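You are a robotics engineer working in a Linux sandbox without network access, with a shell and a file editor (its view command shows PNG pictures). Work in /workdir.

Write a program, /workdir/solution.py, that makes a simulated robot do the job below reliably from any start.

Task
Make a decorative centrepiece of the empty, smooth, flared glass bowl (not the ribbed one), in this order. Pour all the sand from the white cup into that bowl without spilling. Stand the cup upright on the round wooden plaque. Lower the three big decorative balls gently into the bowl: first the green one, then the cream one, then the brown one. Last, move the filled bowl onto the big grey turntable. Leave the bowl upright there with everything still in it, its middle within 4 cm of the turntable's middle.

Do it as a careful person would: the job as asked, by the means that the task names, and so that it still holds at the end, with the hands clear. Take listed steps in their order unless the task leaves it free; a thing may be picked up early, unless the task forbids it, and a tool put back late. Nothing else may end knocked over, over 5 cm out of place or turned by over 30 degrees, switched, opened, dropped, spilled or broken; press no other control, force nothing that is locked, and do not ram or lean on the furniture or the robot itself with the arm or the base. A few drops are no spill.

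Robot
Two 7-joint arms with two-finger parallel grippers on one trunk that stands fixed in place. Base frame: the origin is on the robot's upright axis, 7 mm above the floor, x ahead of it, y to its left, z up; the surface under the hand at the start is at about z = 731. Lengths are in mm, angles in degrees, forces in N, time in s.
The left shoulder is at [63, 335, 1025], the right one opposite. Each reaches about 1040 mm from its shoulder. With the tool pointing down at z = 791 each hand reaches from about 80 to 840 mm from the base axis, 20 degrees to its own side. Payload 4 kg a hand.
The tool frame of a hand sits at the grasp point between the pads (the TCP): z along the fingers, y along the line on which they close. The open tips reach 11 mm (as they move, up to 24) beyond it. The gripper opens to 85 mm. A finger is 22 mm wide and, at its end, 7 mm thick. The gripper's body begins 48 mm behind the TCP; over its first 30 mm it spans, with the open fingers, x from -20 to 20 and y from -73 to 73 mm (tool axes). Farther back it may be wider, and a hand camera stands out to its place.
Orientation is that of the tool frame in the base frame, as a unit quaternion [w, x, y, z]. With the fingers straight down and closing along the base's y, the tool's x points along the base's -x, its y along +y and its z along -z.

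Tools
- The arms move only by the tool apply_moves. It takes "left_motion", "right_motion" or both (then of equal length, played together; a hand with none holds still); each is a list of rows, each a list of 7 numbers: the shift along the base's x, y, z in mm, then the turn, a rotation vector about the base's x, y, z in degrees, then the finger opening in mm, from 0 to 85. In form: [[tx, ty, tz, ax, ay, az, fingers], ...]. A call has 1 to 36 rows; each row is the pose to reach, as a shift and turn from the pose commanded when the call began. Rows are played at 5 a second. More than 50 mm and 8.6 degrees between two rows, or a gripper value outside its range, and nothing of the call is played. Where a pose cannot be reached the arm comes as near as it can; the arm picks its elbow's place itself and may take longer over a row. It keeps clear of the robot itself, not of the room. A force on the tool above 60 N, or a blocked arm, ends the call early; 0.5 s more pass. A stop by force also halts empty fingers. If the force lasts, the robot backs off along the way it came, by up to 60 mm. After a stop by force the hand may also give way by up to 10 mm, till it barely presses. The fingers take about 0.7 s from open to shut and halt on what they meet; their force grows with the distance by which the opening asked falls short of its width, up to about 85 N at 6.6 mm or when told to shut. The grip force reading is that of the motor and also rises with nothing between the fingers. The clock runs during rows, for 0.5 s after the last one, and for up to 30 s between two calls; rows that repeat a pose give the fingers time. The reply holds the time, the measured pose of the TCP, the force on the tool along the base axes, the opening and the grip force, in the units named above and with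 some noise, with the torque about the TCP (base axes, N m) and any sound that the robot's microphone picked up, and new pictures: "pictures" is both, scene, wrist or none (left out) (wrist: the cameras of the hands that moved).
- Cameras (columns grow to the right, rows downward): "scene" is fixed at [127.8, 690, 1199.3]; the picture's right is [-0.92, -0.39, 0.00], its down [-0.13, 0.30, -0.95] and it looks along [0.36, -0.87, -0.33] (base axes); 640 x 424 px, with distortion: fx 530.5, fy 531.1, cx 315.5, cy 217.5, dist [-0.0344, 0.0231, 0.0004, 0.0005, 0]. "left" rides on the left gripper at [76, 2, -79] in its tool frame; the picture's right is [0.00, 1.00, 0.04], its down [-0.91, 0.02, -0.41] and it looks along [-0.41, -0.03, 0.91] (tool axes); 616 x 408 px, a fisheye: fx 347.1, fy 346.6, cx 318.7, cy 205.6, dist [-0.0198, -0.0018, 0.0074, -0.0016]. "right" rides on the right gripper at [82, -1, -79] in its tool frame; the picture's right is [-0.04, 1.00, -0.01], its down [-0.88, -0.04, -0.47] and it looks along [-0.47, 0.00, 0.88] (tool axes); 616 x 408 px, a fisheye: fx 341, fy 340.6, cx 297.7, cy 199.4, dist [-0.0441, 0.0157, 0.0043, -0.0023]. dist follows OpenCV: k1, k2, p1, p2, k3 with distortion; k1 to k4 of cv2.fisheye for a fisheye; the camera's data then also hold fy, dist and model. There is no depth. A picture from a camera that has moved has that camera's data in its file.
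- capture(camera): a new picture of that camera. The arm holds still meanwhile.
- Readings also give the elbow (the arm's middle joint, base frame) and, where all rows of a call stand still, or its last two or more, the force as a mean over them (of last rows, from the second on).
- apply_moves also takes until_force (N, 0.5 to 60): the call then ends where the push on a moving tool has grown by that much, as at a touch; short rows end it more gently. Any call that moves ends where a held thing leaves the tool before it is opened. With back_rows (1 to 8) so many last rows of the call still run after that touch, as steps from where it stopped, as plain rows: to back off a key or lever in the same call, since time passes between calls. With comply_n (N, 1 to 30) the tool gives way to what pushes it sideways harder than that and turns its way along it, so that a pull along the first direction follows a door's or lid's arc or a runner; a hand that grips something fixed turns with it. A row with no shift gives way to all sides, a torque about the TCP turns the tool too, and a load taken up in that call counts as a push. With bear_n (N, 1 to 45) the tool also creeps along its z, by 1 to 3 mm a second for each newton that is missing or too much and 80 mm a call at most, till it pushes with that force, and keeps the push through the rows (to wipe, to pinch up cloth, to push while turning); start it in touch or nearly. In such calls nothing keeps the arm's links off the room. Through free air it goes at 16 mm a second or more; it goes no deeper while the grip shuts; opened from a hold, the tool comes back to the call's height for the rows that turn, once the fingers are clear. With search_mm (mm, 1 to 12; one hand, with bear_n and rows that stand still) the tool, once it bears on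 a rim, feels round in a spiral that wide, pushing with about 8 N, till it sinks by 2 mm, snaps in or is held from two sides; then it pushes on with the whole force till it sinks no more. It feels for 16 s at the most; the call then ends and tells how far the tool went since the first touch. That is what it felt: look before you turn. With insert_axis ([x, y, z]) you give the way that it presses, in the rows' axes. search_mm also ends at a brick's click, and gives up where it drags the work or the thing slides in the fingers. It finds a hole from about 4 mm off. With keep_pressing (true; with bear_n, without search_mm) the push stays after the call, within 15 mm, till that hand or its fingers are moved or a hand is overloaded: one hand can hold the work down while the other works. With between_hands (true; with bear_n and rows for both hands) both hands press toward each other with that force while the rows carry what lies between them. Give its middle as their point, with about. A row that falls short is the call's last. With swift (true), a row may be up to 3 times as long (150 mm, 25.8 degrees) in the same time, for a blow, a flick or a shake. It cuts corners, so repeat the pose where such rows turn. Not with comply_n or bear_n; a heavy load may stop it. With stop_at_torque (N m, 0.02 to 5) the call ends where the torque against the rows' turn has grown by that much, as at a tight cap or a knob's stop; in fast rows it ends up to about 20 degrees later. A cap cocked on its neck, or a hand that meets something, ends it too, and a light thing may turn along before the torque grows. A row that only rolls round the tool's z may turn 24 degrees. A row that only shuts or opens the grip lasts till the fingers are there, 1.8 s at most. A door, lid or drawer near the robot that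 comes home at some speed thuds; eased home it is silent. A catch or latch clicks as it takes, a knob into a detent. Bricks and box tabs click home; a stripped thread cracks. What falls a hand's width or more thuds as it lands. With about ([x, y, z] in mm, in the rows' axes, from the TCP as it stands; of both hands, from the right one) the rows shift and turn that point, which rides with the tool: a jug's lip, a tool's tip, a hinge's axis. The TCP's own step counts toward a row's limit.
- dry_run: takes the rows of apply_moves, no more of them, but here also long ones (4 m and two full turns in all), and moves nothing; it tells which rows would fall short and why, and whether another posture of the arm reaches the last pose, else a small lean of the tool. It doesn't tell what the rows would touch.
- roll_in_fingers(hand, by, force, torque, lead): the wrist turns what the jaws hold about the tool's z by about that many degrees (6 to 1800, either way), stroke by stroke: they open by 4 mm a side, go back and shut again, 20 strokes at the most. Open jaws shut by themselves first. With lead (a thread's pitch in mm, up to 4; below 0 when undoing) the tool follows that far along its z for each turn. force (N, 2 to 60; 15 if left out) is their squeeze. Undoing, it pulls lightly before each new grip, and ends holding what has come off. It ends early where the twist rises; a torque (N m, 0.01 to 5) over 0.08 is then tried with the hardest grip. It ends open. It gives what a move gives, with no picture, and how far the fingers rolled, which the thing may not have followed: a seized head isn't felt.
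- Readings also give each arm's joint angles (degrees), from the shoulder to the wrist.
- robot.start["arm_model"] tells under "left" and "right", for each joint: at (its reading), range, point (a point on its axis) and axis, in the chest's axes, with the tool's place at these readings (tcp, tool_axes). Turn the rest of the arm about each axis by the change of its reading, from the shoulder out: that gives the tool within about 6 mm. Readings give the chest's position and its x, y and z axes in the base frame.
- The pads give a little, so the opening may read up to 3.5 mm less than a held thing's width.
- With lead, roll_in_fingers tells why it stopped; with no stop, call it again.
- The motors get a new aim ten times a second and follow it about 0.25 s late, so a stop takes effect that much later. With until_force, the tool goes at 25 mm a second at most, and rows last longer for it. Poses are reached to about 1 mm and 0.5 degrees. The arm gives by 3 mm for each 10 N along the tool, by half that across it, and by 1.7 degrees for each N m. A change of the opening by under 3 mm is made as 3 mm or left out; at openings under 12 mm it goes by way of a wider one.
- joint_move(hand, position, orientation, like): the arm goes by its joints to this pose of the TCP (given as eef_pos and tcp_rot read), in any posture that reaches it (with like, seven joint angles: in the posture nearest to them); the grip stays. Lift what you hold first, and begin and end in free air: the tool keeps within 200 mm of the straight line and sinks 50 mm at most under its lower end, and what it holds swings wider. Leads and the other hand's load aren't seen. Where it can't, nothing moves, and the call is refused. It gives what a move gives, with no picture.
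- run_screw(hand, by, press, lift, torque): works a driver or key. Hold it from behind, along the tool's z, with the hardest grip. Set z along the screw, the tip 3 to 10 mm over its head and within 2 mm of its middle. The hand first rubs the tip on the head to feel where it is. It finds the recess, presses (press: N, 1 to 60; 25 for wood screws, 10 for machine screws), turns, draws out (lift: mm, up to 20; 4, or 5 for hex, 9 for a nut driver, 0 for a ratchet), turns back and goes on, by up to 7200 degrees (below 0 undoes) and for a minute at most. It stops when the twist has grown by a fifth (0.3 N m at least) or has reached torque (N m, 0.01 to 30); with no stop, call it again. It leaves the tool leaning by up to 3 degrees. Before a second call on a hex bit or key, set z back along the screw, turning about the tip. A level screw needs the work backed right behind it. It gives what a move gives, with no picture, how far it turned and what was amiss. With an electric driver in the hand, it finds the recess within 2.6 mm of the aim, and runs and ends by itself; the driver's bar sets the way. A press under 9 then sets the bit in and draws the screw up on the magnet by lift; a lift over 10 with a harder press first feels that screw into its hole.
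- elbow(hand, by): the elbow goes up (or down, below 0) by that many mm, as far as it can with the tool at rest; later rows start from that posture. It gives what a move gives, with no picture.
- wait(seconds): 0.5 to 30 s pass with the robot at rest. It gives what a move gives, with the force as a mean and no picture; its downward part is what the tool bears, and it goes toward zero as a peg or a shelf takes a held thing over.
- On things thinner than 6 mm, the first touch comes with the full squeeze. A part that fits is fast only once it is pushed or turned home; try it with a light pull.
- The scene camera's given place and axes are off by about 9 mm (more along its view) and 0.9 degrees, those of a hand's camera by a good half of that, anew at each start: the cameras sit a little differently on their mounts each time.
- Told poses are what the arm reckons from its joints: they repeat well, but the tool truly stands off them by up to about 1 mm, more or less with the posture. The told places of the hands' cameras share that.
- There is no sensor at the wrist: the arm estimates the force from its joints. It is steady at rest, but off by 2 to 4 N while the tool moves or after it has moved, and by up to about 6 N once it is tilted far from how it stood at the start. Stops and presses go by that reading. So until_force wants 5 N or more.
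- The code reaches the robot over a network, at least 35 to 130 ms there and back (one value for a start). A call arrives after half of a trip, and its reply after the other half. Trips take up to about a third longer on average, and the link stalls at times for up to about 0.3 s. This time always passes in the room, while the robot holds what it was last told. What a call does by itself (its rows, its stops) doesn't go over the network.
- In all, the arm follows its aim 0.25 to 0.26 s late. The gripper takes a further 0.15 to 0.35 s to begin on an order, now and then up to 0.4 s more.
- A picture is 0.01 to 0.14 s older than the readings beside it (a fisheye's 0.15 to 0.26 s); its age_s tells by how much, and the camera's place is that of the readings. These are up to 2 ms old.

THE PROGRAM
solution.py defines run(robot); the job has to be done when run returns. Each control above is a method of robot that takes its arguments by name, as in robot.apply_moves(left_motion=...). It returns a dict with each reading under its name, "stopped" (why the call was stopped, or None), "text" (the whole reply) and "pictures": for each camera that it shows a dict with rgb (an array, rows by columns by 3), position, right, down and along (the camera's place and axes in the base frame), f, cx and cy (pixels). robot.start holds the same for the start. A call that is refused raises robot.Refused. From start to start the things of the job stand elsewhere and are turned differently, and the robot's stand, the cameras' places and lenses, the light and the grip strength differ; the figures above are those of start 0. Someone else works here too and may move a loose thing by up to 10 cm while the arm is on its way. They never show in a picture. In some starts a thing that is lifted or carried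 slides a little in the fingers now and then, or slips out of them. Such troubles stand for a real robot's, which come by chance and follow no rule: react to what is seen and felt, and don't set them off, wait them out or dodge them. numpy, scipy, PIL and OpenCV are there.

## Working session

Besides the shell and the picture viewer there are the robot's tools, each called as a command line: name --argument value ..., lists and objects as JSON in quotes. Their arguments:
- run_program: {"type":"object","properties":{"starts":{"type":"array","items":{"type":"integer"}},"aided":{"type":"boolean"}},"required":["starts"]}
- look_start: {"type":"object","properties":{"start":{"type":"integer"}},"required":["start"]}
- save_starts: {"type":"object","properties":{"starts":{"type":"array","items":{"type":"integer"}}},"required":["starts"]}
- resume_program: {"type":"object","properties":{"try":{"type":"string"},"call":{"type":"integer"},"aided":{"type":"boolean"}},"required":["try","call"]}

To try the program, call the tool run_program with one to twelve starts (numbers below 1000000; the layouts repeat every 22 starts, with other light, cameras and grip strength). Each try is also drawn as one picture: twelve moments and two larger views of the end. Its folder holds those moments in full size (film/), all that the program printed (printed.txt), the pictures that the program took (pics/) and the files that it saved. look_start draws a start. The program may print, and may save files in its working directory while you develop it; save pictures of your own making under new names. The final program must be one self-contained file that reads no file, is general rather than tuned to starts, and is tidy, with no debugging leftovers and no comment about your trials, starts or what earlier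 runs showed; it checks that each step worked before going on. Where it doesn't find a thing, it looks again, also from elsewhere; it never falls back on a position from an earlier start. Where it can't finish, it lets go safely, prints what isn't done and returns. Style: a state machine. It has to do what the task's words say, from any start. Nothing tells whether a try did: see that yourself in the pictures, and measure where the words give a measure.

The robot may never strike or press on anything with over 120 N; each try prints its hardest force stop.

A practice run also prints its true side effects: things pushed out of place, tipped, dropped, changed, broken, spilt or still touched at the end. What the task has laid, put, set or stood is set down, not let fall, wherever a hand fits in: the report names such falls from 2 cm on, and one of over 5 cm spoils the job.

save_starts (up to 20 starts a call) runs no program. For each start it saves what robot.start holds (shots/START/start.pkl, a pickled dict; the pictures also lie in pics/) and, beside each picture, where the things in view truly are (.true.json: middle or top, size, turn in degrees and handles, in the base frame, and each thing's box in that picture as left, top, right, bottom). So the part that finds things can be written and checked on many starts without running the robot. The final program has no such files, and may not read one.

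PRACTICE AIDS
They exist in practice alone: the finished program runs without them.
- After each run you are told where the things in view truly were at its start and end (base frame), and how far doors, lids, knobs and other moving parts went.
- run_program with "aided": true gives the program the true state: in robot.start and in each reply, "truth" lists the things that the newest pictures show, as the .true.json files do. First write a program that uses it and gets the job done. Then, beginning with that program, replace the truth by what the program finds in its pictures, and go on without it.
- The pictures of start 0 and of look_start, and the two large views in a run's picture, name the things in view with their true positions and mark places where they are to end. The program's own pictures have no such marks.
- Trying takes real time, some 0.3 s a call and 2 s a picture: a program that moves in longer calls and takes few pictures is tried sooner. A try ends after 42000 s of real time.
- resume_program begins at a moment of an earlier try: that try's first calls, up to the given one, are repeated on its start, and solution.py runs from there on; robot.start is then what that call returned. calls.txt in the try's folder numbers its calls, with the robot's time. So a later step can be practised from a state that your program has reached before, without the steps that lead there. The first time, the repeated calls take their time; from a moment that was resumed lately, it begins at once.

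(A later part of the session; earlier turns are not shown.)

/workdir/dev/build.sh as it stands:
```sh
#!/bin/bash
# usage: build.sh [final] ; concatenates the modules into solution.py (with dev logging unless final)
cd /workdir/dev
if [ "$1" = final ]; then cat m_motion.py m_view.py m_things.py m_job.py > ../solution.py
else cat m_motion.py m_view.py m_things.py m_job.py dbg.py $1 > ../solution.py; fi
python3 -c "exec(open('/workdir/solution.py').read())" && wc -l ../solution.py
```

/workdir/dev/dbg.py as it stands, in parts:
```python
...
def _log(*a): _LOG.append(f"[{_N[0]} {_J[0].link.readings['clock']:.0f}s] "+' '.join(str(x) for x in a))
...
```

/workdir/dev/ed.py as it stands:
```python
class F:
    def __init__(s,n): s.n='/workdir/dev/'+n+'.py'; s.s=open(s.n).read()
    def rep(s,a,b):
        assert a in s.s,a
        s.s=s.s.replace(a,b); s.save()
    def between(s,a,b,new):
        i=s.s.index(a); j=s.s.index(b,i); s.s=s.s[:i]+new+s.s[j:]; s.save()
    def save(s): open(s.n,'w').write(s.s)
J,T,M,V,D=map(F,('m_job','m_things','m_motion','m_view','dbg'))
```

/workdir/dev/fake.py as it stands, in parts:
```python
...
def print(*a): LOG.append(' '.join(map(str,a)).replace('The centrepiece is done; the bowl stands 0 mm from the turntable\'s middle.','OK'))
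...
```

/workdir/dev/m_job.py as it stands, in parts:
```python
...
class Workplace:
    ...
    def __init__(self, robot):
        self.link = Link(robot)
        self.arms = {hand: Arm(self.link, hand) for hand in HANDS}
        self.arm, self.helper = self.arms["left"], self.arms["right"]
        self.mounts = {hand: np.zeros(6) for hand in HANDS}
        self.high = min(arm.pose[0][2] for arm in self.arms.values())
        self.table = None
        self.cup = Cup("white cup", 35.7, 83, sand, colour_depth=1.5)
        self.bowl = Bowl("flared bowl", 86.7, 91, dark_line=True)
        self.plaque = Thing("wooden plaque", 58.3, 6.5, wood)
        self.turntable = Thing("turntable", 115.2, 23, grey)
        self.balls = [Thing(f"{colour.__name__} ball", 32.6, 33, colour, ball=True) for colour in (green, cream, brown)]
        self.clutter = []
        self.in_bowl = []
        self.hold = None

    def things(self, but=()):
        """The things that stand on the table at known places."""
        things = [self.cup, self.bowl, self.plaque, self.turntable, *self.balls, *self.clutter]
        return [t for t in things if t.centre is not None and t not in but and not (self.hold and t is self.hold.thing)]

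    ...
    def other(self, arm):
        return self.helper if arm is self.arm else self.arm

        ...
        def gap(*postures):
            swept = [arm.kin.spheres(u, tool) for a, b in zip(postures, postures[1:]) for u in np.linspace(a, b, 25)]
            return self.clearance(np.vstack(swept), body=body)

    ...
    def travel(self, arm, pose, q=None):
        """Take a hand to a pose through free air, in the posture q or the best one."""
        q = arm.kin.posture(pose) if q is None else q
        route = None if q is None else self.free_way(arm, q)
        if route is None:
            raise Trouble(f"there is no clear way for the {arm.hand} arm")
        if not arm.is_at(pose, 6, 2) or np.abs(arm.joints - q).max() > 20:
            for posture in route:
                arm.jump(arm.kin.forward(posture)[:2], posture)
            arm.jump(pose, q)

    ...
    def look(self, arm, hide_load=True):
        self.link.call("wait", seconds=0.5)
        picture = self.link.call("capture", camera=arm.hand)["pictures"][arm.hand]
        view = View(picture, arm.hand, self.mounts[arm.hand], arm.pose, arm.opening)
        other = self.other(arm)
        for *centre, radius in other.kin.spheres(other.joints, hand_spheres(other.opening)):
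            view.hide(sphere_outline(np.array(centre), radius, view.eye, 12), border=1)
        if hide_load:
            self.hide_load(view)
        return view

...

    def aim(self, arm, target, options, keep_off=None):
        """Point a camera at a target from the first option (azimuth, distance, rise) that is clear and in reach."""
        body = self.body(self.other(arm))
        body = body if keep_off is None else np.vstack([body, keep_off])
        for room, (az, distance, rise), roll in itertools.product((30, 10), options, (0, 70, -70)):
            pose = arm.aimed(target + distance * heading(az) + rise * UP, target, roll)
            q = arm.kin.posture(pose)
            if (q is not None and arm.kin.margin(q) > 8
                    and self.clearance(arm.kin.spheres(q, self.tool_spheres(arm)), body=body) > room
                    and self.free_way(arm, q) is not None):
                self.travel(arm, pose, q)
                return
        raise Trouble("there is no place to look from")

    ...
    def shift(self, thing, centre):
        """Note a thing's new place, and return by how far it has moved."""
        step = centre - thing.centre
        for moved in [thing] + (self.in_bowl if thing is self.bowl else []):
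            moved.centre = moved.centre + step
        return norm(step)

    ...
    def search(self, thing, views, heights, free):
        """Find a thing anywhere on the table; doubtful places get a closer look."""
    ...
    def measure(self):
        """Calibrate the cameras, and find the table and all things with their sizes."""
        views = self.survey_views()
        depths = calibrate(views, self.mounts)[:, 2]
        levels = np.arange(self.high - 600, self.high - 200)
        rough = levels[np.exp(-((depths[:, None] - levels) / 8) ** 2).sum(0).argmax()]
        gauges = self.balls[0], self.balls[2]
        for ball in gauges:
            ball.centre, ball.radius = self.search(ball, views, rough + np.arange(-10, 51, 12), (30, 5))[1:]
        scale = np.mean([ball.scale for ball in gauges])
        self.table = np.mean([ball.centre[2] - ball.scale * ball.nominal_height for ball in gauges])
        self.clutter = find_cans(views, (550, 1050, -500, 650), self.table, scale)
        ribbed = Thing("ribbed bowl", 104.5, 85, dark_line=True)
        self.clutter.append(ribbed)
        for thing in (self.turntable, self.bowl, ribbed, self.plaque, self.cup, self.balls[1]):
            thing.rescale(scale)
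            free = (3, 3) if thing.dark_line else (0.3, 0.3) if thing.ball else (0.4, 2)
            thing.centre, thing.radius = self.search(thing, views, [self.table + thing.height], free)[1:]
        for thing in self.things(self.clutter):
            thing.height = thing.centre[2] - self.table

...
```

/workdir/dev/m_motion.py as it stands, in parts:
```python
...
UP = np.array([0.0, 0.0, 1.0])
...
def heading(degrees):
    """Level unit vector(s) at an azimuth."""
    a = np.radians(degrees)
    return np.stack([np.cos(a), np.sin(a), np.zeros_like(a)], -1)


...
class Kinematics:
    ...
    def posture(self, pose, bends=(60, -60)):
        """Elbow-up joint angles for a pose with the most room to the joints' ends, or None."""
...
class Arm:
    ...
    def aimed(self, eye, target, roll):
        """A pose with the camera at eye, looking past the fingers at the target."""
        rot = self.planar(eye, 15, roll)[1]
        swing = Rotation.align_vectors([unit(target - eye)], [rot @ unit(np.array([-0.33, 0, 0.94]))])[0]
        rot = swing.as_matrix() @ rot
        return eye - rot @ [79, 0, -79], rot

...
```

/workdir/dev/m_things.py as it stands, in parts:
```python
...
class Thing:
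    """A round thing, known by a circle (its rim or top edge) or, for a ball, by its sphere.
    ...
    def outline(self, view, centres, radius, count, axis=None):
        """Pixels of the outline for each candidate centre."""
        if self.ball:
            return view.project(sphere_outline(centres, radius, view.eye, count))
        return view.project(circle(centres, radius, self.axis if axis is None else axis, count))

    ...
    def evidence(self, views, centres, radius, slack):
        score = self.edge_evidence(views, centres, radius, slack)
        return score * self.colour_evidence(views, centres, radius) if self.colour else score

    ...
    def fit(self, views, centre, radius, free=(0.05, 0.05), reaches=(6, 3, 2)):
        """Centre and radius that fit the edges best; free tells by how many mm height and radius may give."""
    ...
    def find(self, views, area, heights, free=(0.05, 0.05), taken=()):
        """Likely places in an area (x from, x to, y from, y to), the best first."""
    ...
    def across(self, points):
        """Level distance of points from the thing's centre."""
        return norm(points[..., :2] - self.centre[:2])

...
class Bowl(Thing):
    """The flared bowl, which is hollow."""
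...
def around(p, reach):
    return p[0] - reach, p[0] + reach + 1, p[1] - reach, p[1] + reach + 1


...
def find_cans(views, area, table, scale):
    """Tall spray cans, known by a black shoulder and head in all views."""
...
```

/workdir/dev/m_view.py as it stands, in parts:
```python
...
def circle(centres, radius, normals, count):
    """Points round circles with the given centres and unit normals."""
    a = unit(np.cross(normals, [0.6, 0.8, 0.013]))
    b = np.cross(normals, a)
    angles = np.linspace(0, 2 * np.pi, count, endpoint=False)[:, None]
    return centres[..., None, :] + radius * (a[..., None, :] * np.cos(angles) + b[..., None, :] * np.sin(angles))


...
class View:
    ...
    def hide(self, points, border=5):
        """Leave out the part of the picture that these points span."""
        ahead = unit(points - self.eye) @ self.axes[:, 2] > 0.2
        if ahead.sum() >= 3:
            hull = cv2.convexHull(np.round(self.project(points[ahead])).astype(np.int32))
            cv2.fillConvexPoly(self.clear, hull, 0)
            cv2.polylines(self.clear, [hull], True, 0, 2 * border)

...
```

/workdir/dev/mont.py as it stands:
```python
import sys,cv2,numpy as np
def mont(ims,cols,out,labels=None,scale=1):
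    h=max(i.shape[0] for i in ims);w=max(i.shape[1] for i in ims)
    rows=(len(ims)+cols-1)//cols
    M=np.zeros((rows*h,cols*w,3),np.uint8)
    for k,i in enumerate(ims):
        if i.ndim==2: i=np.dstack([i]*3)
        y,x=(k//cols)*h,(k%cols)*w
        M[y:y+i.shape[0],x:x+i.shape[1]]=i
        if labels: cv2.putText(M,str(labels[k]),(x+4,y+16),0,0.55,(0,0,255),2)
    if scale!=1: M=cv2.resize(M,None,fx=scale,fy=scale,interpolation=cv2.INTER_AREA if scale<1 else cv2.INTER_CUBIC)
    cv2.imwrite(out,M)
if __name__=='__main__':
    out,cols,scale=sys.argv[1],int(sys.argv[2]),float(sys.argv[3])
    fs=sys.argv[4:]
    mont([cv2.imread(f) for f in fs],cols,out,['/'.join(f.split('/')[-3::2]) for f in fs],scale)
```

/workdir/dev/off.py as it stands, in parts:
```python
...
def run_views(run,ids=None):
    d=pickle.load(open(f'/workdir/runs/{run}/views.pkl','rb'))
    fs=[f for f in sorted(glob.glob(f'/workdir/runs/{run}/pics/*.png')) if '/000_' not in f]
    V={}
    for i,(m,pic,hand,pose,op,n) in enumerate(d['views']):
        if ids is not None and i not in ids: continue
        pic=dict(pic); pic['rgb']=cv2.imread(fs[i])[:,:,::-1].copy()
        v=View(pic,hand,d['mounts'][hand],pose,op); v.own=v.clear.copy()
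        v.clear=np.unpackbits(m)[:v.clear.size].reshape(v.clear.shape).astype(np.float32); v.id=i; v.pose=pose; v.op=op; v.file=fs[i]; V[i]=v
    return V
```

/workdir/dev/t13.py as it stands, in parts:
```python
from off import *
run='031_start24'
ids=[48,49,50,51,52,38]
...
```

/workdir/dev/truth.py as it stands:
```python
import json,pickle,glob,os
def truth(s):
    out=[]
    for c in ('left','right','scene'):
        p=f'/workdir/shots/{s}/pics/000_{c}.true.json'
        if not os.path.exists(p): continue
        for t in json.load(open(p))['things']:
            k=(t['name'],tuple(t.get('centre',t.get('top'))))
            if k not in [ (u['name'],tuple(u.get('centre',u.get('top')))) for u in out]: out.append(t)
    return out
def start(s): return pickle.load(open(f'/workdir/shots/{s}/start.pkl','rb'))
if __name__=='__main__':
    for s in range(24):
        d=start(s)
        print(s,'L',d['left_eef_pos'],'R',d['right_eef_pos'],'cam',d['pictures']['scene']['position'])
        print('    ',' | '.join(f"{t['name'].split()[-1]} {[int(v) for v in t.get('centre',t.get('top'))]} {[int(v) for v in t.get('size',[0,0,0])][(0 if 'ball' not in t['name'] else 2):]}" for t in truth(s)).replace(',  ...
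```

View /workdir/v/a.png

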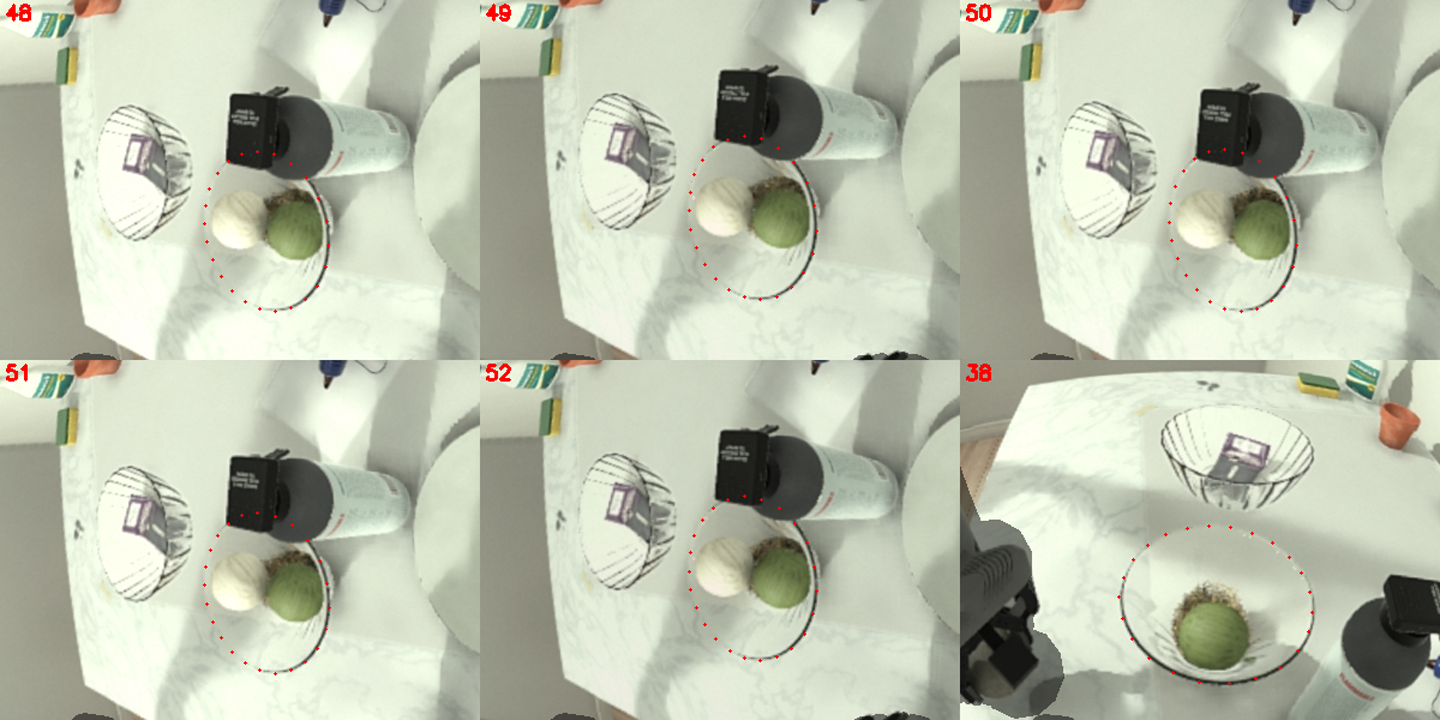

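```bash
cd /workdir/dev; grep "  table" ../runs/031_start24/log.txt | cut -c1-700; cat > t14.py <<'E'
from off import *
import re
run='031_start24'
ids=[48,49,50,51,52,38]
V=run_views(run,ids)
L=[l for l in open(f'/workdir/runs/{run}/log.txt') if '  table' in l][0]
cans=[np.array(eval('['+m+']')) for m in re.findall(r"'spray can', array\(\[(.*?)\]\)",L)]
b=Bowl("b",86.7,91,dark_line=True); c=np.array([675,-70,836.1])
ims=[]
for i in ids:
    v=V[i]
    for can in cans:
        v.hide(circle(np.array([can,can-125*UP]),36,UP,12).reshape(-1,3))
    f=b.find([v],around(c,130),[836.1]); cc,r=b.fit([v],c,86.7,reaches=(4,2.5,2))
    print(i,[(round(x.score,2),(x.centre-c)[:2].round().tolist()) for x in f],'stay',b.evidence([v],cc[None],r,.8)*100,cc-c)
    im=v.rgb[:,:,::-1].copy(); im[v.clear==0]//=2
    ims.append(im[:300,100:500])
mont(ims[:2],2,'/workdir/v/a.png',[str(i) for i in ids[:2]],1)
E
python t14.py | sed 's/np.float32//g'
```

```text
[29 67s]   table 742.5 {'left': array([ 0.2,  2.3, -4.6,  0.2, -0.3, -0.3]), 'right': array([ 2.4, -0.1, -6.2,  0.1, -0.2, -0.1])} [('spray can', array([ 755. , -180. ,  966.3]), ''), ('ribbed bowl', array([764.5, 189.7, 828.7]), '')]
48 [((0.52), [2.0, 0.0]), ((0.46), [1.0, 8.0]), ((0.42), [-6.0, 7.0]), ((0.38), [62.0, -38.0])] stay [52.3] [1.5 0.2 0. ]
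49 [((0.54), [1.0, 1.0]), ((0.38), [-10.0, 6.0]), ((0.36), [-1.0, -8.0]), ((0.31), [61.0, -47.0])] stay [54.] [1.3 0.5 0. ]
50 [((0.58), [1.0, 0.0]), ((0.48), [-6.0, 7.0]), ((0.38), [63.0, -46.0]), ((0.35), [3.0, -8.0])] stay [58.3] [1.4 0.3 0. ]
51 [((0.52), [2.0, 0.0]), ((0.47), [1.0, 8.0]), ((0.47), [-6.0, 7.0]), ((0.4), [63.0, -46.0])] stay [51.9] [1.6 0.4 0. ]
52 [((0.56), [1.0, 0.0]), ((0.44), [-7.0, 7.0]), ((0.35), [-1.0, -9.0]), ((0.33), [61.0, -46.0])] stay [56.1] [1.4 0.3 0. ]
38 [((0.83), [2.0, 1.0]), ((0.83), [2.0, 1.0]), ((0.83), [2.0, 1.0]), ((0.37), [10.0, 11.0])] stay [82.8] [1.9 0.6 0. ]
```

```bash
cd /workdir/dev; cat drop.py; cat > e5.py <<'E'
from ed import *
J.rep('''        self.clutter = []
''','''        self.cans, self.clutter = [], []
''')
J.rep('''        self.clutter = find_cans(views, (550, 1050, -500, 650), self.table, scale)
        ribbed = Thing("ribbed bowl", 104.5, 85, dark_line=True)
        self.clutter.append(ribbed)
''','''        self.cans = find_cans(views, (550, 1050, -500, 650), self.table, scale)
        ribbed = Thing("ribbed bowl", 104.5, 85, dark_line=True)
        self.clutter = [*self.cans, ribbed]
''')
J.rep('''view.eye, 12), border=1)
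''','''view.eye, 12), border=1)
        for can in self.cans:
            view.hide(np.vstack([circle(can.centre - u * can.height * UP, can.radius, UP, 12) for u in (0, 0.55)]))
''')
J.between('    def aim(','            q = arm.kin.posture(pose)\n            if (q is not None and arm.kin.margin','''    def aim(self, arm, target, options, keep_off=None):
        """Point a camera at a target from the first option (azimuth, distance, rise) that is clear and in reach."""

        def behind_a_can(eye):
            return any(can.gap(np.linspace([*eye, 0], [*target, 75], 12)) < 0 for can in self.cans)

        body = self.body(self.other(arm))
        body = body if keep_off is None else np.vstack([body, keep_off])
        eyes = sorted((target + reach * heading(az) + rise * UP for az, reach, rise in options), key=behind_a_can)
        for room, eye, roll in itertools.product((30, 10), eyes, (0, 70, -70)):
            pose = arm.aimed(eye, target, roll)
''')
E
python e5.py; cat > lie.py <<'E'

# pretend that things were moved: falsify the believed place once per step
_RNG=np.random.default_rng(int(_time.time())); _DONE=set()
def _lie(j,th,key):
    if key in _DONE or _RNG.random()<0.35: _DONE.add(key); return
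    _DONE.add(key)
    for _ in range(200):
        d=_RNG.uniform(20,100)*heading(_RNG.uniform(0,360)); c=th.centre+d
        if min(o.across(c)-o.radius-th.radius for o in j.things([th,*j.in_bowl]))>5 and 290<c[0]<830:
            j.shift(th,c); _log('LIE',th.name,d); return
def _pre(n,which):
    f=getattr(Job,n)
    def g(self): _lie(self,which(self),(n,len(self.in_bowl))); return f(self)
    setattr(Job,n,g)
_pre('grip_cup',lambda j:j.cup); _pre('pour',lambda j:j.bowl); _pre('stand_cup',lambda j:j.plaque)
_pre('grip_ball',lambda j:j.next_ball); _pre('lower_ball',lambda j:j.bowl); _pre('grip_bowl',lambda j:j.bowl); _pre('set_bowl',lambda j:j.turntable)
E
./build.sh lie.py
```

```text
_rng=np.random.default_rng()
_sc=Job.stand_cup
_DROP=[0]
def _stand(self):
    if not _DROP[0]:
        _DROP[0]=1; u=_rng.uniform()
        if u<0.6:
            poses,_=self.plan_pour(); k=_rng.integers(0,8); self.arm.move(*poses[:k+1]); _log('DROP roll',15*k)
        else:
            az,route,trial=self.plan_cup_stand(); self.watch(self.plaque,trial.postures); path=resample([self.arm.pose,*route],30,5); k=_rng.integers(2,len(path)); self.arm.move(*path[:k]); _log('DROP way',k,len(path))
        self.arm.set_fingers(OPEN); raise Trouble('dropped by hook')
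    r=_sc(self); return State.DONE if self.cup_stands else r
Job.stand_cup=_stand
2002 ../solution.py
```

run_program --starts '[32,33,34,35,36,39,40,46]' --aided true

```text
start 32: the program ran to its end; ended at 488 s after 269 calls; force stops 0; side effects: none; picture: runs/032_start32/film.png
truly, at the start (base frame, mm): sand cup middle [615.0, 269.0, 847.0], turned -105.0 degrees; flared bowl middle [804.0, 61.0, 852.0], turned -96.0 degrees; round wooden plaque middle [417.0, -363.0, 809.0], turned 50.0 degrees; decorative ball middle [601.0, 119.0, 838.0], turned 50.0 degrees; decorative ball middle [458.0, 70.0, 838.0], turned 35.0 degrees; decorative ball middle [461.0, -75.0, 838.0], turned -20.0 degrees; turntable top [756.0, -286.0, 831.0], turned -96.0 degrees
truly, at the end (base frame, mm): sand cup middle [418.0, -366.0, 860.0], turned -132.0 degrees; flared bowl middle [757.0, -287.0, 880.0], turned -122.0 degrees; round wooden plaque middle [417.0, -363.0, 809.0], turned 50.0 degrees; decorative ball middle [745.0, -305.0, 884.0], turned 32.0 degrees; decorative ball middle [776.0, -252.0, 922.0], turned -38.0 degrees; decorative ball middle [794.0, -320.0, 935.0], turned -13.0 degrees; turntable top [756.0, -286.0, 831.0], turned -97.0 degrees
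truly, parts that move: turntable plate turns from 0 (shut) to 360 (open) degrees: 0 at the start, -1 to 0 on the way, -1 at the end; black can trigger turns from 0 (shut) to 17 (open) degrees: -0 at the start, -0 to -0 on the way, -0 at the end; loaded glue stick slides from 0 (shut) to 106 (open) mm: 31.7 at the start, 31.7 to 31.7 on the way, 31.7 at the end; wire stand turns from 0 (shut) to 60 (open) degrees: 0.3 at the start, 0.3 to 0.3 on the way, 0.3 at the end; glue gun trigger turns from 0 (shut) to 18 (open) degrees: -0 at the start, -0 to -0 on the way, -0 at the end; outlet switch turns from -14 (shut) to 14 (open) degrees: 14 at the start, 14 to 14 on the way, 14 at the end
The centrepiece is done; the bowl stands 2 mm from the turntable's middle.

start 33: the program ran to its end; ended at 475 s after 266 calls; force stops 0; side effects: none; picture: runs/032_start33/film.png
truly, at the start (base frame, mm): sand cup middle [488.0, 452.0, 837.0], turned -139.0 degrees; flared bowl middle [810.0, 96.0, 842.0], turned -87.0 degrees; round wooden plaque middle [496.0, -350.0, 799.0], turned -100.0 degrees; decorative ball middle [589.0, 237.0, 828.0], turned -176.0 degrees; decorative ball middle [536.0, -49.0, 828.0], turned 0.0 degrees; decorative ball middle [576.0, -170.0, 828.0], turned 167.0 degrees; turntable top [817.0, -250.0, 821.0], turned -87.0 degrees
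truly, at the end (base frame, mm): sand cup middle [500.0, -354.0, 850.0], turned -162.0 degrees; flared bowl middle [816.0, -248.0, 869.0], turned -110.0 degrees; round wooden plaque middle [496.0, -350.0, 799.0], turned -100.0 degrees; decorative ball middle [809.0, -265.0, 870.0], turned 140.0 degrees; decorative ball middle [829.0, -210.0, 910.0], turned -60.0 degrees; decorative ball middle [856.0, -274.0, 922.0], turned 171.0 degrees; turntable top [817.0, -250.0, 821.0], turned -87.0 degrees
truly, parts that move: turntable plate turns from 0 (shut) to 360 (open) degrees: -0 at the start, -0.9 to 0.1 on the way, 0.1 at the end; black can trigger turns from 0 (shut) to 17 (open) degrees: -0 at the start, -0 to -0 on the way, -0 at the end; loaded glue stick slides from 0 (shut) to 104 (open) mm: 31.2 at the start, 31.2 to 31.2 on the way, 31.2 at the end; wire stand turns from 0 (shut) to 60 (open) degrees: -0 at the start, -0 to -0 on the way, -0 at the end; glue gun trigger turns from 0 (shut) to 18 (open) degrees: -0 at the start, -0 to -0 on the way, -0 at the end; outlet switch turns from -14 (shut) to 14 (open) degrees: 14 at the start, 14 to 14 on the way, 14 at the end; gold can trigger turns from 0 (shut) to 17 (open) degrees: -0 at the start, -0 to -0 on the way, -0 at the end
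The centrepiece is done; the bowl stands 1 mm from the turntable's middle.

start 34: the program ran to its end; ended at 500 s after 280 calls; force stops 0; side effects: none; picture: runs/032_start34/film.png
truly, at the start (base frame, mm): sand cup middle [367.0, 238.0, 845.0], turned 4.0 degrees; flared bowl middle [730.0, 167.0, 850.0], turned -87.0 degrees; round wooden plaque middle [533.0, -224.0, 807.0], turned -37.0 degrees; decorative ball middle [528.0, 169.0, 836.0], turned -29.0 degrees; decorative ball middle [405.0, 45.0, 836.0], turned 27.0 degrees; decorative ball middle [442.0, -62.0, 836.0], turned 111.0 degrees; turntable top [737.0, -184.0, 829.0], turned -87.0 degrees
truly, at the end (base frame, mm): sand cup middle [532.0, -230.0, 858.0], turned 48.0 degrees; flared bowl middle [735.0, -184.0, 878.0], turned -112.0 degrees; round wooden plaque middle [533.0, -224.0, 807.0], turned -37.0 degrees; decorative ball middle [728.0, -201.0, 877.0], turned -26.0 degrees; decorative ball middle [745.0, -145.0, 919.0], turned -31.0 degrees; decorative ball middle [776.0, -209.0, 930.0], turned 117.0 degrees; turntable top [737.0, -184.0, 829.0], turned -92.0 degrees
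truly, parts that move: turntable plate turns from 0 (shut) to 360 (open) degrees: 0 at the start, -5.3 to 0 on the way, -5.3 at the end; outlet switch turns from -14 (shut) to 14 (open) degrees: 14 at the start, 14 to 14 on the way, 14 at the end; black can trigger turns from 0 (shut) to 17 (open) degrees: -0 at the start, -0 to -0 on the way, -0 at the end; loaded glue stick slides from 0 (shut) to 106 (open) mm: 31.7 at the start, 31.7 to 31.7 on the way, 31.7 at the end; wire stand turns from 0 (shut) to 60 (open) degrees: 0.3 at the start, 0.3 to 0.3 on the way, 0.3 at the end; glue gun trigger turns from 0 (shut) to 18 (open) degrees: -0 at the start, -0 to -0 on the way, -0 at the end
The centrepiece is done; the bowl stands 2 mm from the turntable's middle.

start 35: the program ran to its end; ended at 501 s after 263 calls; force stops 0; side effects: none; picture: runs/032_start35/film.png
truly, at the start (base frame, mm): sand cup middle [511.0, 484.0, 816.0], turned -79.0 degrees; flared bowl middle [725.0, 158.0, 820.0], turned -88.0 degrees; round wooden plaque middle [495.0, -227.0, 778.0], turned -96.0 degrees; decorative ball middle [537.0, 276.0, 807.0], turned -111.0 degrees; decorative ball middle [406.0, 199.0, 807.0], turned -179.0 degrees; decorative ball middle [453.0, -50.0, 807.0], turned -38.0 degrees; turntable top [725.0, -182.0, 799.0], turned -88.0 degrees; black can trigger middle [828.0, 299.0, 978.0], turned to -0.0 degrees (shut 0.0, open 17.0); ribbed bowl middle [716.0, 375.0, 817.0], turned -88.0 degrees
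truly, at the end (base frame, mm): sand cup middle [497.0, -227.0, 828.0], turned -100.0 degrees; flared bowl middle [729.0, -183.0, 847.0], turned -110.0 degrees; round wooden plaque middle [495.0, -227.0, 778.0], turned -96.0 degrees; decorative ball middle [720.0, -200.0, 851.0], turned -133.0 degrees; decorative ball middle [739.0, -145.0, 888.0], turned 105.0 degrees; decorative ball middle [770.0, -206.0, 899.0], turned -31.0 degrees; turntable top [725.0, -182.0, 799.0], turned -85.0 degrees
truly, parts that move: black can trigger turns from 0 (shut) to 17 (open) degrees: -0 at the start, -0 to -0 on the way, -0 at the end; turntable plate turns from 0 (shut) to 360 (open) degrees: -0 at the start, -0 to 3.3 on the way, 3.3 at the end; outlet switch turns from -14 (shut) to 14 (open) degrees: 14 at the start, 14 to 14 on the way, 14 at the end; loaded glue stick slides from 0 (shut) to 102 (open) mm: 30.7 at the start, 30.7 to 30.7 on the way, 30.7 at the end; wire stand turns from 0 (shut) to 60 (open) degrees: 0.4 at the start, 0.3 to 0.4 on the way, 0.3 at the end; glue gun trigger turns from 0 (shut) to 18 (open) degrees: -0 at the start, -0 to -0 on the way, -0 at the end
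The centrepiece is done; the bowl stands 2 mm from the turntable's middle.

start 36: the program ran to its end; ended at 484 s after 261 calls; force stops 0; side effects: none; picture: runs/032_start36/film.png
truly, at the start (base frame, mm): sand cup middle [468.0, 374.0, 817.0], turned 153.0 degrees; flared bowl middle [793.0, 113.0, 822.0], turned -91.0 degrees; round wooden plaque middle [497.0, -363.0, 780.0], turned -139.0 degrees; decorative ball middle [604.0, 220.0, 808.0], turned 174.0 degrees; decorative ball middle [448.0, 161.0, 808.0], turned -127.0 degrees; decorative ball middle [492.0, -129.0, 808.0], turned 111.0 degrees; turntable top [773.0, -228.0, 801.0], turned -91.0 degrees
truly, at the end (base frame, mm): sand cup middle [497.0, -363.0, 829.0], turned 150.0 degrees; flared bowl middle [772.0, -227.0, 849.0], turned -113.0 degrees; round wooden plaque middle [497.0, -363.0, 780.0], turned -139.0 degrees; decorative ball middle [769.0, -244.0, 848.0], turned 136.0 degrees; decorative ball middle [775.0, -188.0, 889.0], turned 159.0 degrees; decorative ball middle [816.0, -243.0, 899.0], turned 115.0 degrees; turntable top [773.0, -228.0, 801.0], turned -91.0 degrees
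truly, parts that move: turntable plate turns from 0 (shut) to 360 (open) degrees: -0 at the start, -0.7 to 0.2 on the way, 0.2 at the end; outlet switch turns from -14 (shut) to 14 (open) degrees: 14 at the start, 14 to 14 on the way, 14 at the end; black can trigger turns from 0 (shut) to 17 (open) degrees: -0 at the start, -0 to -0 on the way, -0 at the end; loaded glue stick slides from 0 (shut) to 103 (open) mm: 30.8 at the start, 30.8 to 30.8 on the way, 30.8 at the end; wire stand turns from 0 (shut) to 60 (open) degrees: -0 at the start, -0 to -0 on the way, -0 at the end; glue gun trigger turns from 0 (shut) to 18 (open) degrees: -0 at the start, -0 to -0 on the way, -0 at the end; gold can trigger turns from 0 (shut) to 17 (open) degrees: -0 at the start, -0 to -0 on the way, -0 at the end
The centrepiece is done; the bowl stands 1 mm from the turntable's middle.

start 39: the program ran to its end; ended at 495 s after 261 calls; force stops 0; side effects: none; picture: runs/032_start39/film.png
truly, at the start (base frame, mm): sand cup middle [473.0, 370.0, 748.0], turned -156.0 degrees; flared bowl middle [729.0, 4.0, 752.0], turned -95.0 degrees; round wooden plaque middle [519.0, -322.0, 714.0], turned -147.0 degrees; decorative ball middle [570.0, 25.0, 740.0], turned -22.0 degrees; decorative ball middle [443.0, -29.0, 740.0], turned -95.0 degrees; decorative ball middle [468.0, -152.0, 740.0], turned 94.0 degrees; turntable top [694.0, -302.0, 733.0], turned -95.0 degrees
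truly, at the end (base frame, mm): sand cup middle [519.0, -327.0, 759.0], turned -156.0 degrees; flared bowl middle [696.0, -301.0, 777.0], turned -118.0 degrees; round wooden plaque middle [519.0, -322.0, 714.0], turned -147.0 degrees; decorative ball middle [687.0, -317.0, 778.0], turned -2.0 degrees; decorative ball middle [711.0, -270.0, 813.0], turned -157.0 degrees; decorative ball middle [729.0, -329.0, 824.0], turned 95.0 degrees; turntable top [694.0, -302.0, 733.0], turned -95.0 degrees
truly, parts that move: black can trigger turns from 0 (shut) to 17 (open) degrees: -0 at the start, -0 to -0 on the way, -0 at the end; turntable plate turns from 0 (shut) to 360 (open) degrees: 0 at the start, -0.5 to 0 on the way, -0.5 at the end; loaded glue stick slides from 0 (shut) to 93 (open) mm: 27.8 at the start, 27.8 to 27.8 on the way, 27.8 at the end; wire stand turns from 0 (shut) to 60 (open) degrees: 0 at the start, 0 to 0 on the way, 0 at the end; glue gun trigger turns from 0 (shut) to 18 (open) degrees: -0 at the start, -0 to -0 on the way, -0 at the end; outlet switch turns from -14 (shut) to 14 (open) degrees: 14 at the start, 14 to 14 on the way, 14 at the end; gold can trigger turns from 0 (shut) to 17 (open) degrees: -0 at the start, -0 to -0 on the way, -0 at the end
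The centrepiece is done; the bowl stands 1 mm from the turntable's middle.

start 40: the program ran to its end; ended at 522 s after 270 calls; force stops 0; side effects: none; picture: runs/032_start40/film.png
truly, at the start (base frame, mm): sand cup middle [559.0, 369.0, 816.0], turned 60.0 degrees; flared bowl middle [743.0, -11.0, 821.0], turned -97.0 degrees; round wooden plaque middle [465.0, -404.0, 778.0], turned -71.0 degrees; decorative ball middle [548.0, 93.0, 807.0], turned 83.0 degrees; decorative ball middle [434.0, -13.0, 807.0], turned 4.0 degrees; decorative ball middle [459.0, -239.0, 807.0], turned 120.0 degrees; turntable top [690.0, -348.0, 800.0], turned -97.0 degrees
truly, at the end (base frame, mm): sand cup middle [466.0, -405.0, 828.0], turned 34.0 degrees; flared bowl middle [690.0, -349.0, 848.0], turned -121.0 degrees; round wooden plaque middle [465.0, -404.0, 778.0], turned -71.0 degrees; decorative ball middle [682.0, -367.0, 849.0], turned 46.0 degrees; decorative ball middle [694.0, -310.0, 888.0], turned -68.0 degrees; decorative ball middle [732.0, -368.0, 898.0], turned 163.0 degrees; turntable top [690.0, -348.0, 800.0], turned -100.0 degrees
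truly, parts that move: black can trigger turns from 0 (shut) to 17 (open) degrees: -0 at the start, -0 to -0 on the way, -0 at the end; turntable plate turns from 0 (shut) to 360 (open) degrees: 0 at the start, -4.7 to 0 on the way, -2.7 at the end; loaded glue stick slides from 0 (shut) to 103 (open) mm: 30.8 at the start, 30.8 to 30.8 on the way, 30.8 at the end; wire stand turns from 0 (shut) to 60 (open) degrees: 0.3 at the start, 0.3 to 0.3 on the way, 0.3 at the end; glue gun trigger turns from 0 (shut) to 18 (open) degrees: -0 at the start, -0 to -0 on the way, -0 at the end; outlet switch turns from -14 (shut) to 14 (open) degrees: 14 at the start, 14 to 14 on the way, 14 at the end
The centrepiece is done; the bowl stands 2 mm from the turntable's middle.

start 46: the program ran to its end; ended at 497 s after 269 calls; force stops 0; side effects: none; picture: runs/032_start46/film.png
truly, at the start (base frame, mm): sand cup middle [425.0, 90.0, 788.0], turned 12.0 degrees; flared bowl middle [675.0, -70.0, 792.0], turned 178.0 degrees; round wooden plaque middle [495.0, -464.0, 752.0], turned -25.0 degrees; decorative ball middle [549.0, 77.0, 779.0], turned -20.0 degrees; decorative ball middle [459.0, -91.0, 779.0], turned -79.0 degrees; decorative ball middle [498.0, -245.0, 779.0], turned -5.0 degrees; turntable top [716.0, -337.0, 772.0], turned -94.0 degrees
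truly, at the end (base frame, mm): sand cup middle [500.0, -468.0, 799.0], turned 40.0 degrees; flared bowl middle [718.0, -335.0, 818.0], turned 113.0 degrees; round wooden plaque middle [495.0, -464.0, 752.0], turned -25.0 degrees; decorative ball middle [700.0, -337.0, 819.0], turned -79.0 degrees; decorative ball middle [752.0, -320.0, 856.0], turned 169.0 degrees; decorative ball middle [723.0, -379.0, 865.0], turned -45.0 degrees; turntable top [716.0, -337.0, 772.0], turned -93.0 degrees
truly, parts that move: black can trigger turns from 0 (shut) to 17 (open) degrees: -0 at the start, -0 to -0 on the way, -0 at the end; turntable plate turns from 0 (shut) to 360 (open) degrees: 0 at the start, 0 to 1.7 on the way, 1.7 at the end; loaded glue stick slides from 0 (shut) to 97 (open) mm: 29.2 at the start, 29.2 to 29.2 on the way, 29.2 at the end; wire stand turns from 0 (shut) to 60 (open) degrees: 0 at the start, 0 to 0 on the way, 0 at the end; glue gun trigger turns from 0 (shut) to 18 (open) degrees: -0 at the start, -0 to -0 on the way, -0 at the end; outlet switch turns from -14 (shut) to 14 (open) degrees: 14 at the start, 14 to 14 on the way, 14 at the end
The centrepiece is done; the bowl stands 3 mm from the turntable's middle.
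```

```bash
cd /workdir; grep -c LIE runs/032_*/log.txt | tr '\n' ' '; echo; grep "TRUE" runs/032_*/log.txt | cut -c10-150; cat > dev/st2.py <<'E'
import re,glob,sys,collections,numpy as np
S=collections.defaultdict(list)
for r in sys.argv[1:]:
    for f in glob.glob(f'/workdir/runs/{r}_*/log.txt'):
        for l in open(f):
            m=re.search(r'\[(\d+) .*?  (sight|held) (.*?) (?:v \[.*?\] )?(\d\.\d\d) .*err \[(.*?)\]',l)
            if m:
                e=np.array(m[5].split(),float); S[m[2],m[3]].append((float(m[4]),np.hypot(*e[:2]),f.split('/')[3],m[1]))
for k,v in sorted(S.items()):
    s=np.array([x[:2] for x in v]); w=max(v,key=lambda x:x[1]); lo=min(v)
    print(k,len(v),'score min/5%/med',np.percentile(s[:,0],[0,5,50]).round(2),lo[2:],'err med/95/max',np.percentile(s[:,1],[50,95,100]).round(1),w[2:])
E
python dev/st2.py 031 032
```

```text
runs/032_start32/log.txt:8 runs/032_start33/log.txt:7 runs/032_start34/log.txt:9 runs/032_start35/log.txt:5 runs/032_start36/log.txt:5 runs/032_start39/log.txt:6 runs/032_start40/log.txt:8 runs/032_start46/log.txt:8 
start34/log.txt:[49 126s] TRUE slid white cup apply_moves [3.7 0.4 0. ] tilt 2 op 73.9 21.9
start34/log.txt:[116 233s] TRUE slid green ball apply_moves [-2.3  0.1  2.2] tilt 10 op 71.6 38.4
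start34/log.txt:[121 237s] TRUE slid green ball apply_moves [-4.6  1.  -0.1] tilt 10 op 71.6 38.3
start34/log.txt:[154 292s] TRUE slid cream ball apply_moves [-5.4 -0.1 -1.5] tilt 9 op 71.3 37.9
start46/log.txt:[60 147s] TRUE slid white cup apply_moves [3.4 1.  2.1] tilt 111 op 68.0 11.3
start46/log.txt:[240 432s] TRUE slid flared bowl apply_moves [-1.5 -0.2  4. ] tilt 1 op 3.2 43.5
('held', 'brown ball') 34 score min/5%/med [0.47 0.52 0.64] ('032_start36', '195') err med/95/max [0.9 2.7 2.8] ('032_start35', '192')
('held', 'cream ball') 39 score min/5%/med [0.3  0.33 0.41] ('032_start35', '155') err med/95/max [1.3 3.1 5.1] ('031_start31', '145')
('held', 'flared bowl') 32 score min/5%/med [0.38 0.44 0.51] ('032_start46', '248') err med/95/max [1.8 4.3 5.2] ('032_start35', '243')
('held', 'green ball') 32 score min/5%/med [0.41 0.44 0.56] ('031_start27', '113') err med/95/max [0.8 2.2 2.2] ('032_start40', '120')
('held', 'white cup') 64 score min/5%/med [0.47 0.53 0.65] ('031_start118', '50') err med/95/max [1.7 4.3 4.8] ('032_start35', '79')
('sight', 'brown ball') 79 score min/5%/med [0.69 0.72 0.83] ('032_start34', '192') err med/95/max [1.1 2.2 2.6] ('032_start35', '173')
('sight', 'cream ball') 83 score min/5%/med [0.29 0.44 0.64] ('032_start46', '117') err med/95/max [1.1 2.7 4.7] ('032_start35', '33')
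('sight', 'flared bowl') 357 score min/5%/med [0.27 0.44 0.67] ('031_start29', '204') err med/95/max [ 1.4  3.7 17.6] ('031_start24', '186')
('sight', 'green ball') 76 score min/5%/med [0.68 0.71 0.8 ] ('032_start34', '105') err med/95/max [1.2 3.  4.5] ('032_start35', '33')
('sight', 'turntable') 78 score min/5%/med [0.26 0.32 0.42] ('031_start24', '293') err med/95/max [  1.8   3.5 139.1] ('032_start35', '226')
('sight', 'white cup') 92 score min/5%/med [0.35 0.44 0.72] ('031_start118', '36') err med/95/max [1.5 4.  4.4] ('031_start29', '36')
('sight', 'wooden plaque') 92 score min/5%/med [0.35 0.44 0.7 ] ('032_start39', '210') err med/95/max [1.1 4.9 5.4] ('032_start39', '80')
```

```bash
cd /workdir; grep -n "turntable\|LIE" runs/032_start35/log.txt | tail -22 | cut -c1-170; echo; grep "sight turntable NONE\|sight flared bowl NONE\|sight .* NONE" runs/03[12]_*/log.txt | cut -c6-100; grep -B3 -A3 "sight flared bowl 0.27" runs/031_start29/log.txt | cut -c1-170
```

```text
4:[29 69s]    find turntable v [0, 1, 2, 3, 4, 5, 6, 7, 8] 0.72@0 0.41@23 0.36@17 0.36@18 [ 722.2 -181.3  798.5] r 121.7 err [-2.8  0.7 -0.5]
36:[63 155s] LIE wooden plaque [ 41.4 -52.6   0. ]
59:[89 192s] LIE green ball [ 16.6 -56.8   0. ]
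88:[125 244s] LIE cream ball [-46.3 -19.1   0. ]
119:[162 299s] LIE brown ball [  4.5 -49.6   0. ]
153:[203 370s]    find turntable v [59] 0.68@0 0.37@9 0.32@16 0.28@16 [ 722.6 -179.7  798.5] r 121.7 err [-2.4  2.3 -0.5]
154:[203 370s]   sight turntable 0.68 moved 1.6 err [-2.5  2.3 -0.5]
165:[221 400s] LIE turntable [27.2  0.5  0. ]
168:[226 412s]    find turntable v [65] 0.38@0 0.37@140 0.33@158 0.25@85 [ 776.1 -311.4  798.5] r 121.7 err [  51.1 -129.4   -0.5]
169:[226 412s]   sight turntable 0.38 moved 134.8 err [  51.1 -129.4   -0.5]
171:[232 427s]    find turntable v [66] 0.68@0 0.49@280 0.40@26 0.39@23 [ 721.2 -182.2  798.5] r 121.7 err [-3.8 -0.2 -0.5]
172:[232 427s]   sight turntable 0.68 moved 140.3 err [-3.8 -0.2 -0.5]
174:[238 444s]    find turntable v [67] 0.37@0 0.36@137 0.26@16 0.25@156 [ 722.7 -180.9  798.5] r 121.7 err [-2.3  1.1 -0.5]
175:[238 444s]   sight turntable 0.37 moved 1.9 err [-2.4  1.1 -0.5]
177:[243 447s]    find turntable v [68, 69] 0.33@0 0.27@134 0.22@169 0.18@164 [ 723.9 -179.8  798.5] r 121.7 err [-1.1  2.2 -0.5]
178:[243 447s]   sight turntable 0.34 moved 1.3 err [-1.4  2.  -0.5]
182:[256 482s]    find turntable v [70, 71] 0.33@0 0.26@40 0.25@36 0.25@30 [ 721.5 -180.4  798.5] r 121.7 err [-3.5  1.6 -0.5]
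183:[256 482s]   sight turntable 0.33 moved 1.0 err [-1.5  1.  -0.5]
196:[263 501s] PRINT The centrepiece is done; the bowl stands 2 mm from the turntable's middle.

[201 356s]    find flared bowl v [57] 0.38@0 0.38@0 0.20@106 0.18@52 [733.5 157.1 902.6] r 93.7 err [-2.5 -4.9  4.6]
[201 356s]   sight flared bowl 0.38 moved 2.9 err [-2.5 -4.9  4.6]
[204 361s]    find flared bowl v [58] 0.27@0 0.22@44 0.20@40 0.19@11 [734.9 155.2 902.6] r 93.7 err [-1.1 -6.8  4.6]
[204 361s]   sight flared bowl 0.27 moved 0.9 err [-1.6 -5.1  4.6]
[204 361s]   plan carry the bowl margin 33 clear 22 qend [ 13.  24.   2. 108.  -5.   8. -85.] 0.0s
[208 371s]   closed flared bowl 3.0 0.0 4.4 84.7 q [ 36.8  42.8   1.8  80.9  -4.1  16.9 -86.6]
[212 373s]   held flared bowl v [59, 60] 0.51 d [-0.  -0.5  2.9] tilt 1.4 err [-1.  -2.2 -1.4] truetilt 1 op 4.4 84.9
```

```bash
cd /workdir/dev; cat > t15.py <<'E'
from off import *
ims=[];L=[]
for run,ids,cs,r in eval(sys.argv[1]):
    V=run_views(run,ids); t=Thing('t',r,20)
    for i in ids:
        im=V[i].rgb[:,:,::-1].copy(); im[V[i].clear==0]//=2
        for c,col in zip(cs,((0,0,255),(255,0,0))):
            for u in t.outline(V[i],np.array(c,float),r,40): cv2.circle(im,tuple(np.round(u).astype(int)),1,col,-1)
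        ims.append(im); L.append(f'{run} {i}')
mont(ims,3,'/workdir/v/a.png',L,0.8)
E
python t15.py "[('032_start35',[65,66,69],[[723,-181,798.5],[776,-311,798.5]],121.7),('031_start29',[57,58],[[736,162,898],[734.9,155.2,902.6]],93.7)]"; grep -n "flared bowl" ../runs/031_start29/log.txt | grep -v "find" | awk '{print $1,$6,$8,$10,$11,$12,$13}' | tr '\n' ';'; grep "find flared" ../runs/031_start29/log.txt | head -1;  grep "  table" ../runs/031_start29/log.txt | cut -c1-200
```

```text
25:[45 0.62 1.2 [-1.6 -1.5 4.9] ;28:[50 0.67 0.1 [-1.6 -1.6 4.9] ;30:[53 0.80 0.2 [-1.4 -1.6 4.8] ;64:[104 0.63 0.2 [-1.6 -1.7 4.8] ;67:[109 0.74 0.9 [-0.7 -1.5 4.8] ;70:[114 0.74 0.2 [-0.6 -1.4 4.9] ;73:[121 0.74 0.8 [-0.4 -0.6 4.8] ;89:[139 0.68 1.1 [-1.5 -0.9 4.7] ;92:[144 0.65 0.7 [-0.9 -0.6 4.7] ;96:[149 0.68 0.4 [-1.3 -0.8 4.7] ;99:[156 0.71 1.0 [-0.4 -0.2 4.7] ;117:[173 0.64 1.1 [-0.6 -1.3 4.7] ;121:[178 0.73 0.6 [-0.4 -0.8 4.7] ;124:[183 0.73 0.1 [-0.3 -0.8 4.6] ;127:[190 0.60 0.7 [-0.1 -1.2 4.6] ;139:[198 0.59 2.7 [-2.7 -2. 4.6] ;141:[201 0.38 2.9 [-2.5 -4.9 4.6] ;143:[204 0.27 0.9 [-1.6 -5.1 4.6] ;145:[208 3.0 4.4 q [ 36.8 42.8;146:[212 v 60] d [-0. -0.5 2.9];151:[222 v 63] d [0.9 0.4 0.3];159:[235 0.83 2.6 [-1. -0.2 4.1] ;[29 68s]    find flared bowl v [0, 1, 2, 3, 4, 5, 6, 7, 8] 0.63@0 0.32@235 0.32@761 0.25@208 [735.  160.6 902.9] r 93.7 err [-1.  -0.4  4.9]
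[29 68s]   table 802.6 {'left': array([ 0.5,  3.2, -2.4, -0.6,  0.1,  0.1]), 'right': array([ 0.9,  5.3, 11.2, -0.1,  0.3,  0.5])} [('spray can', array([ 845. ,  265. , 1044.7]), ''), ('ribbed bowl', 
```

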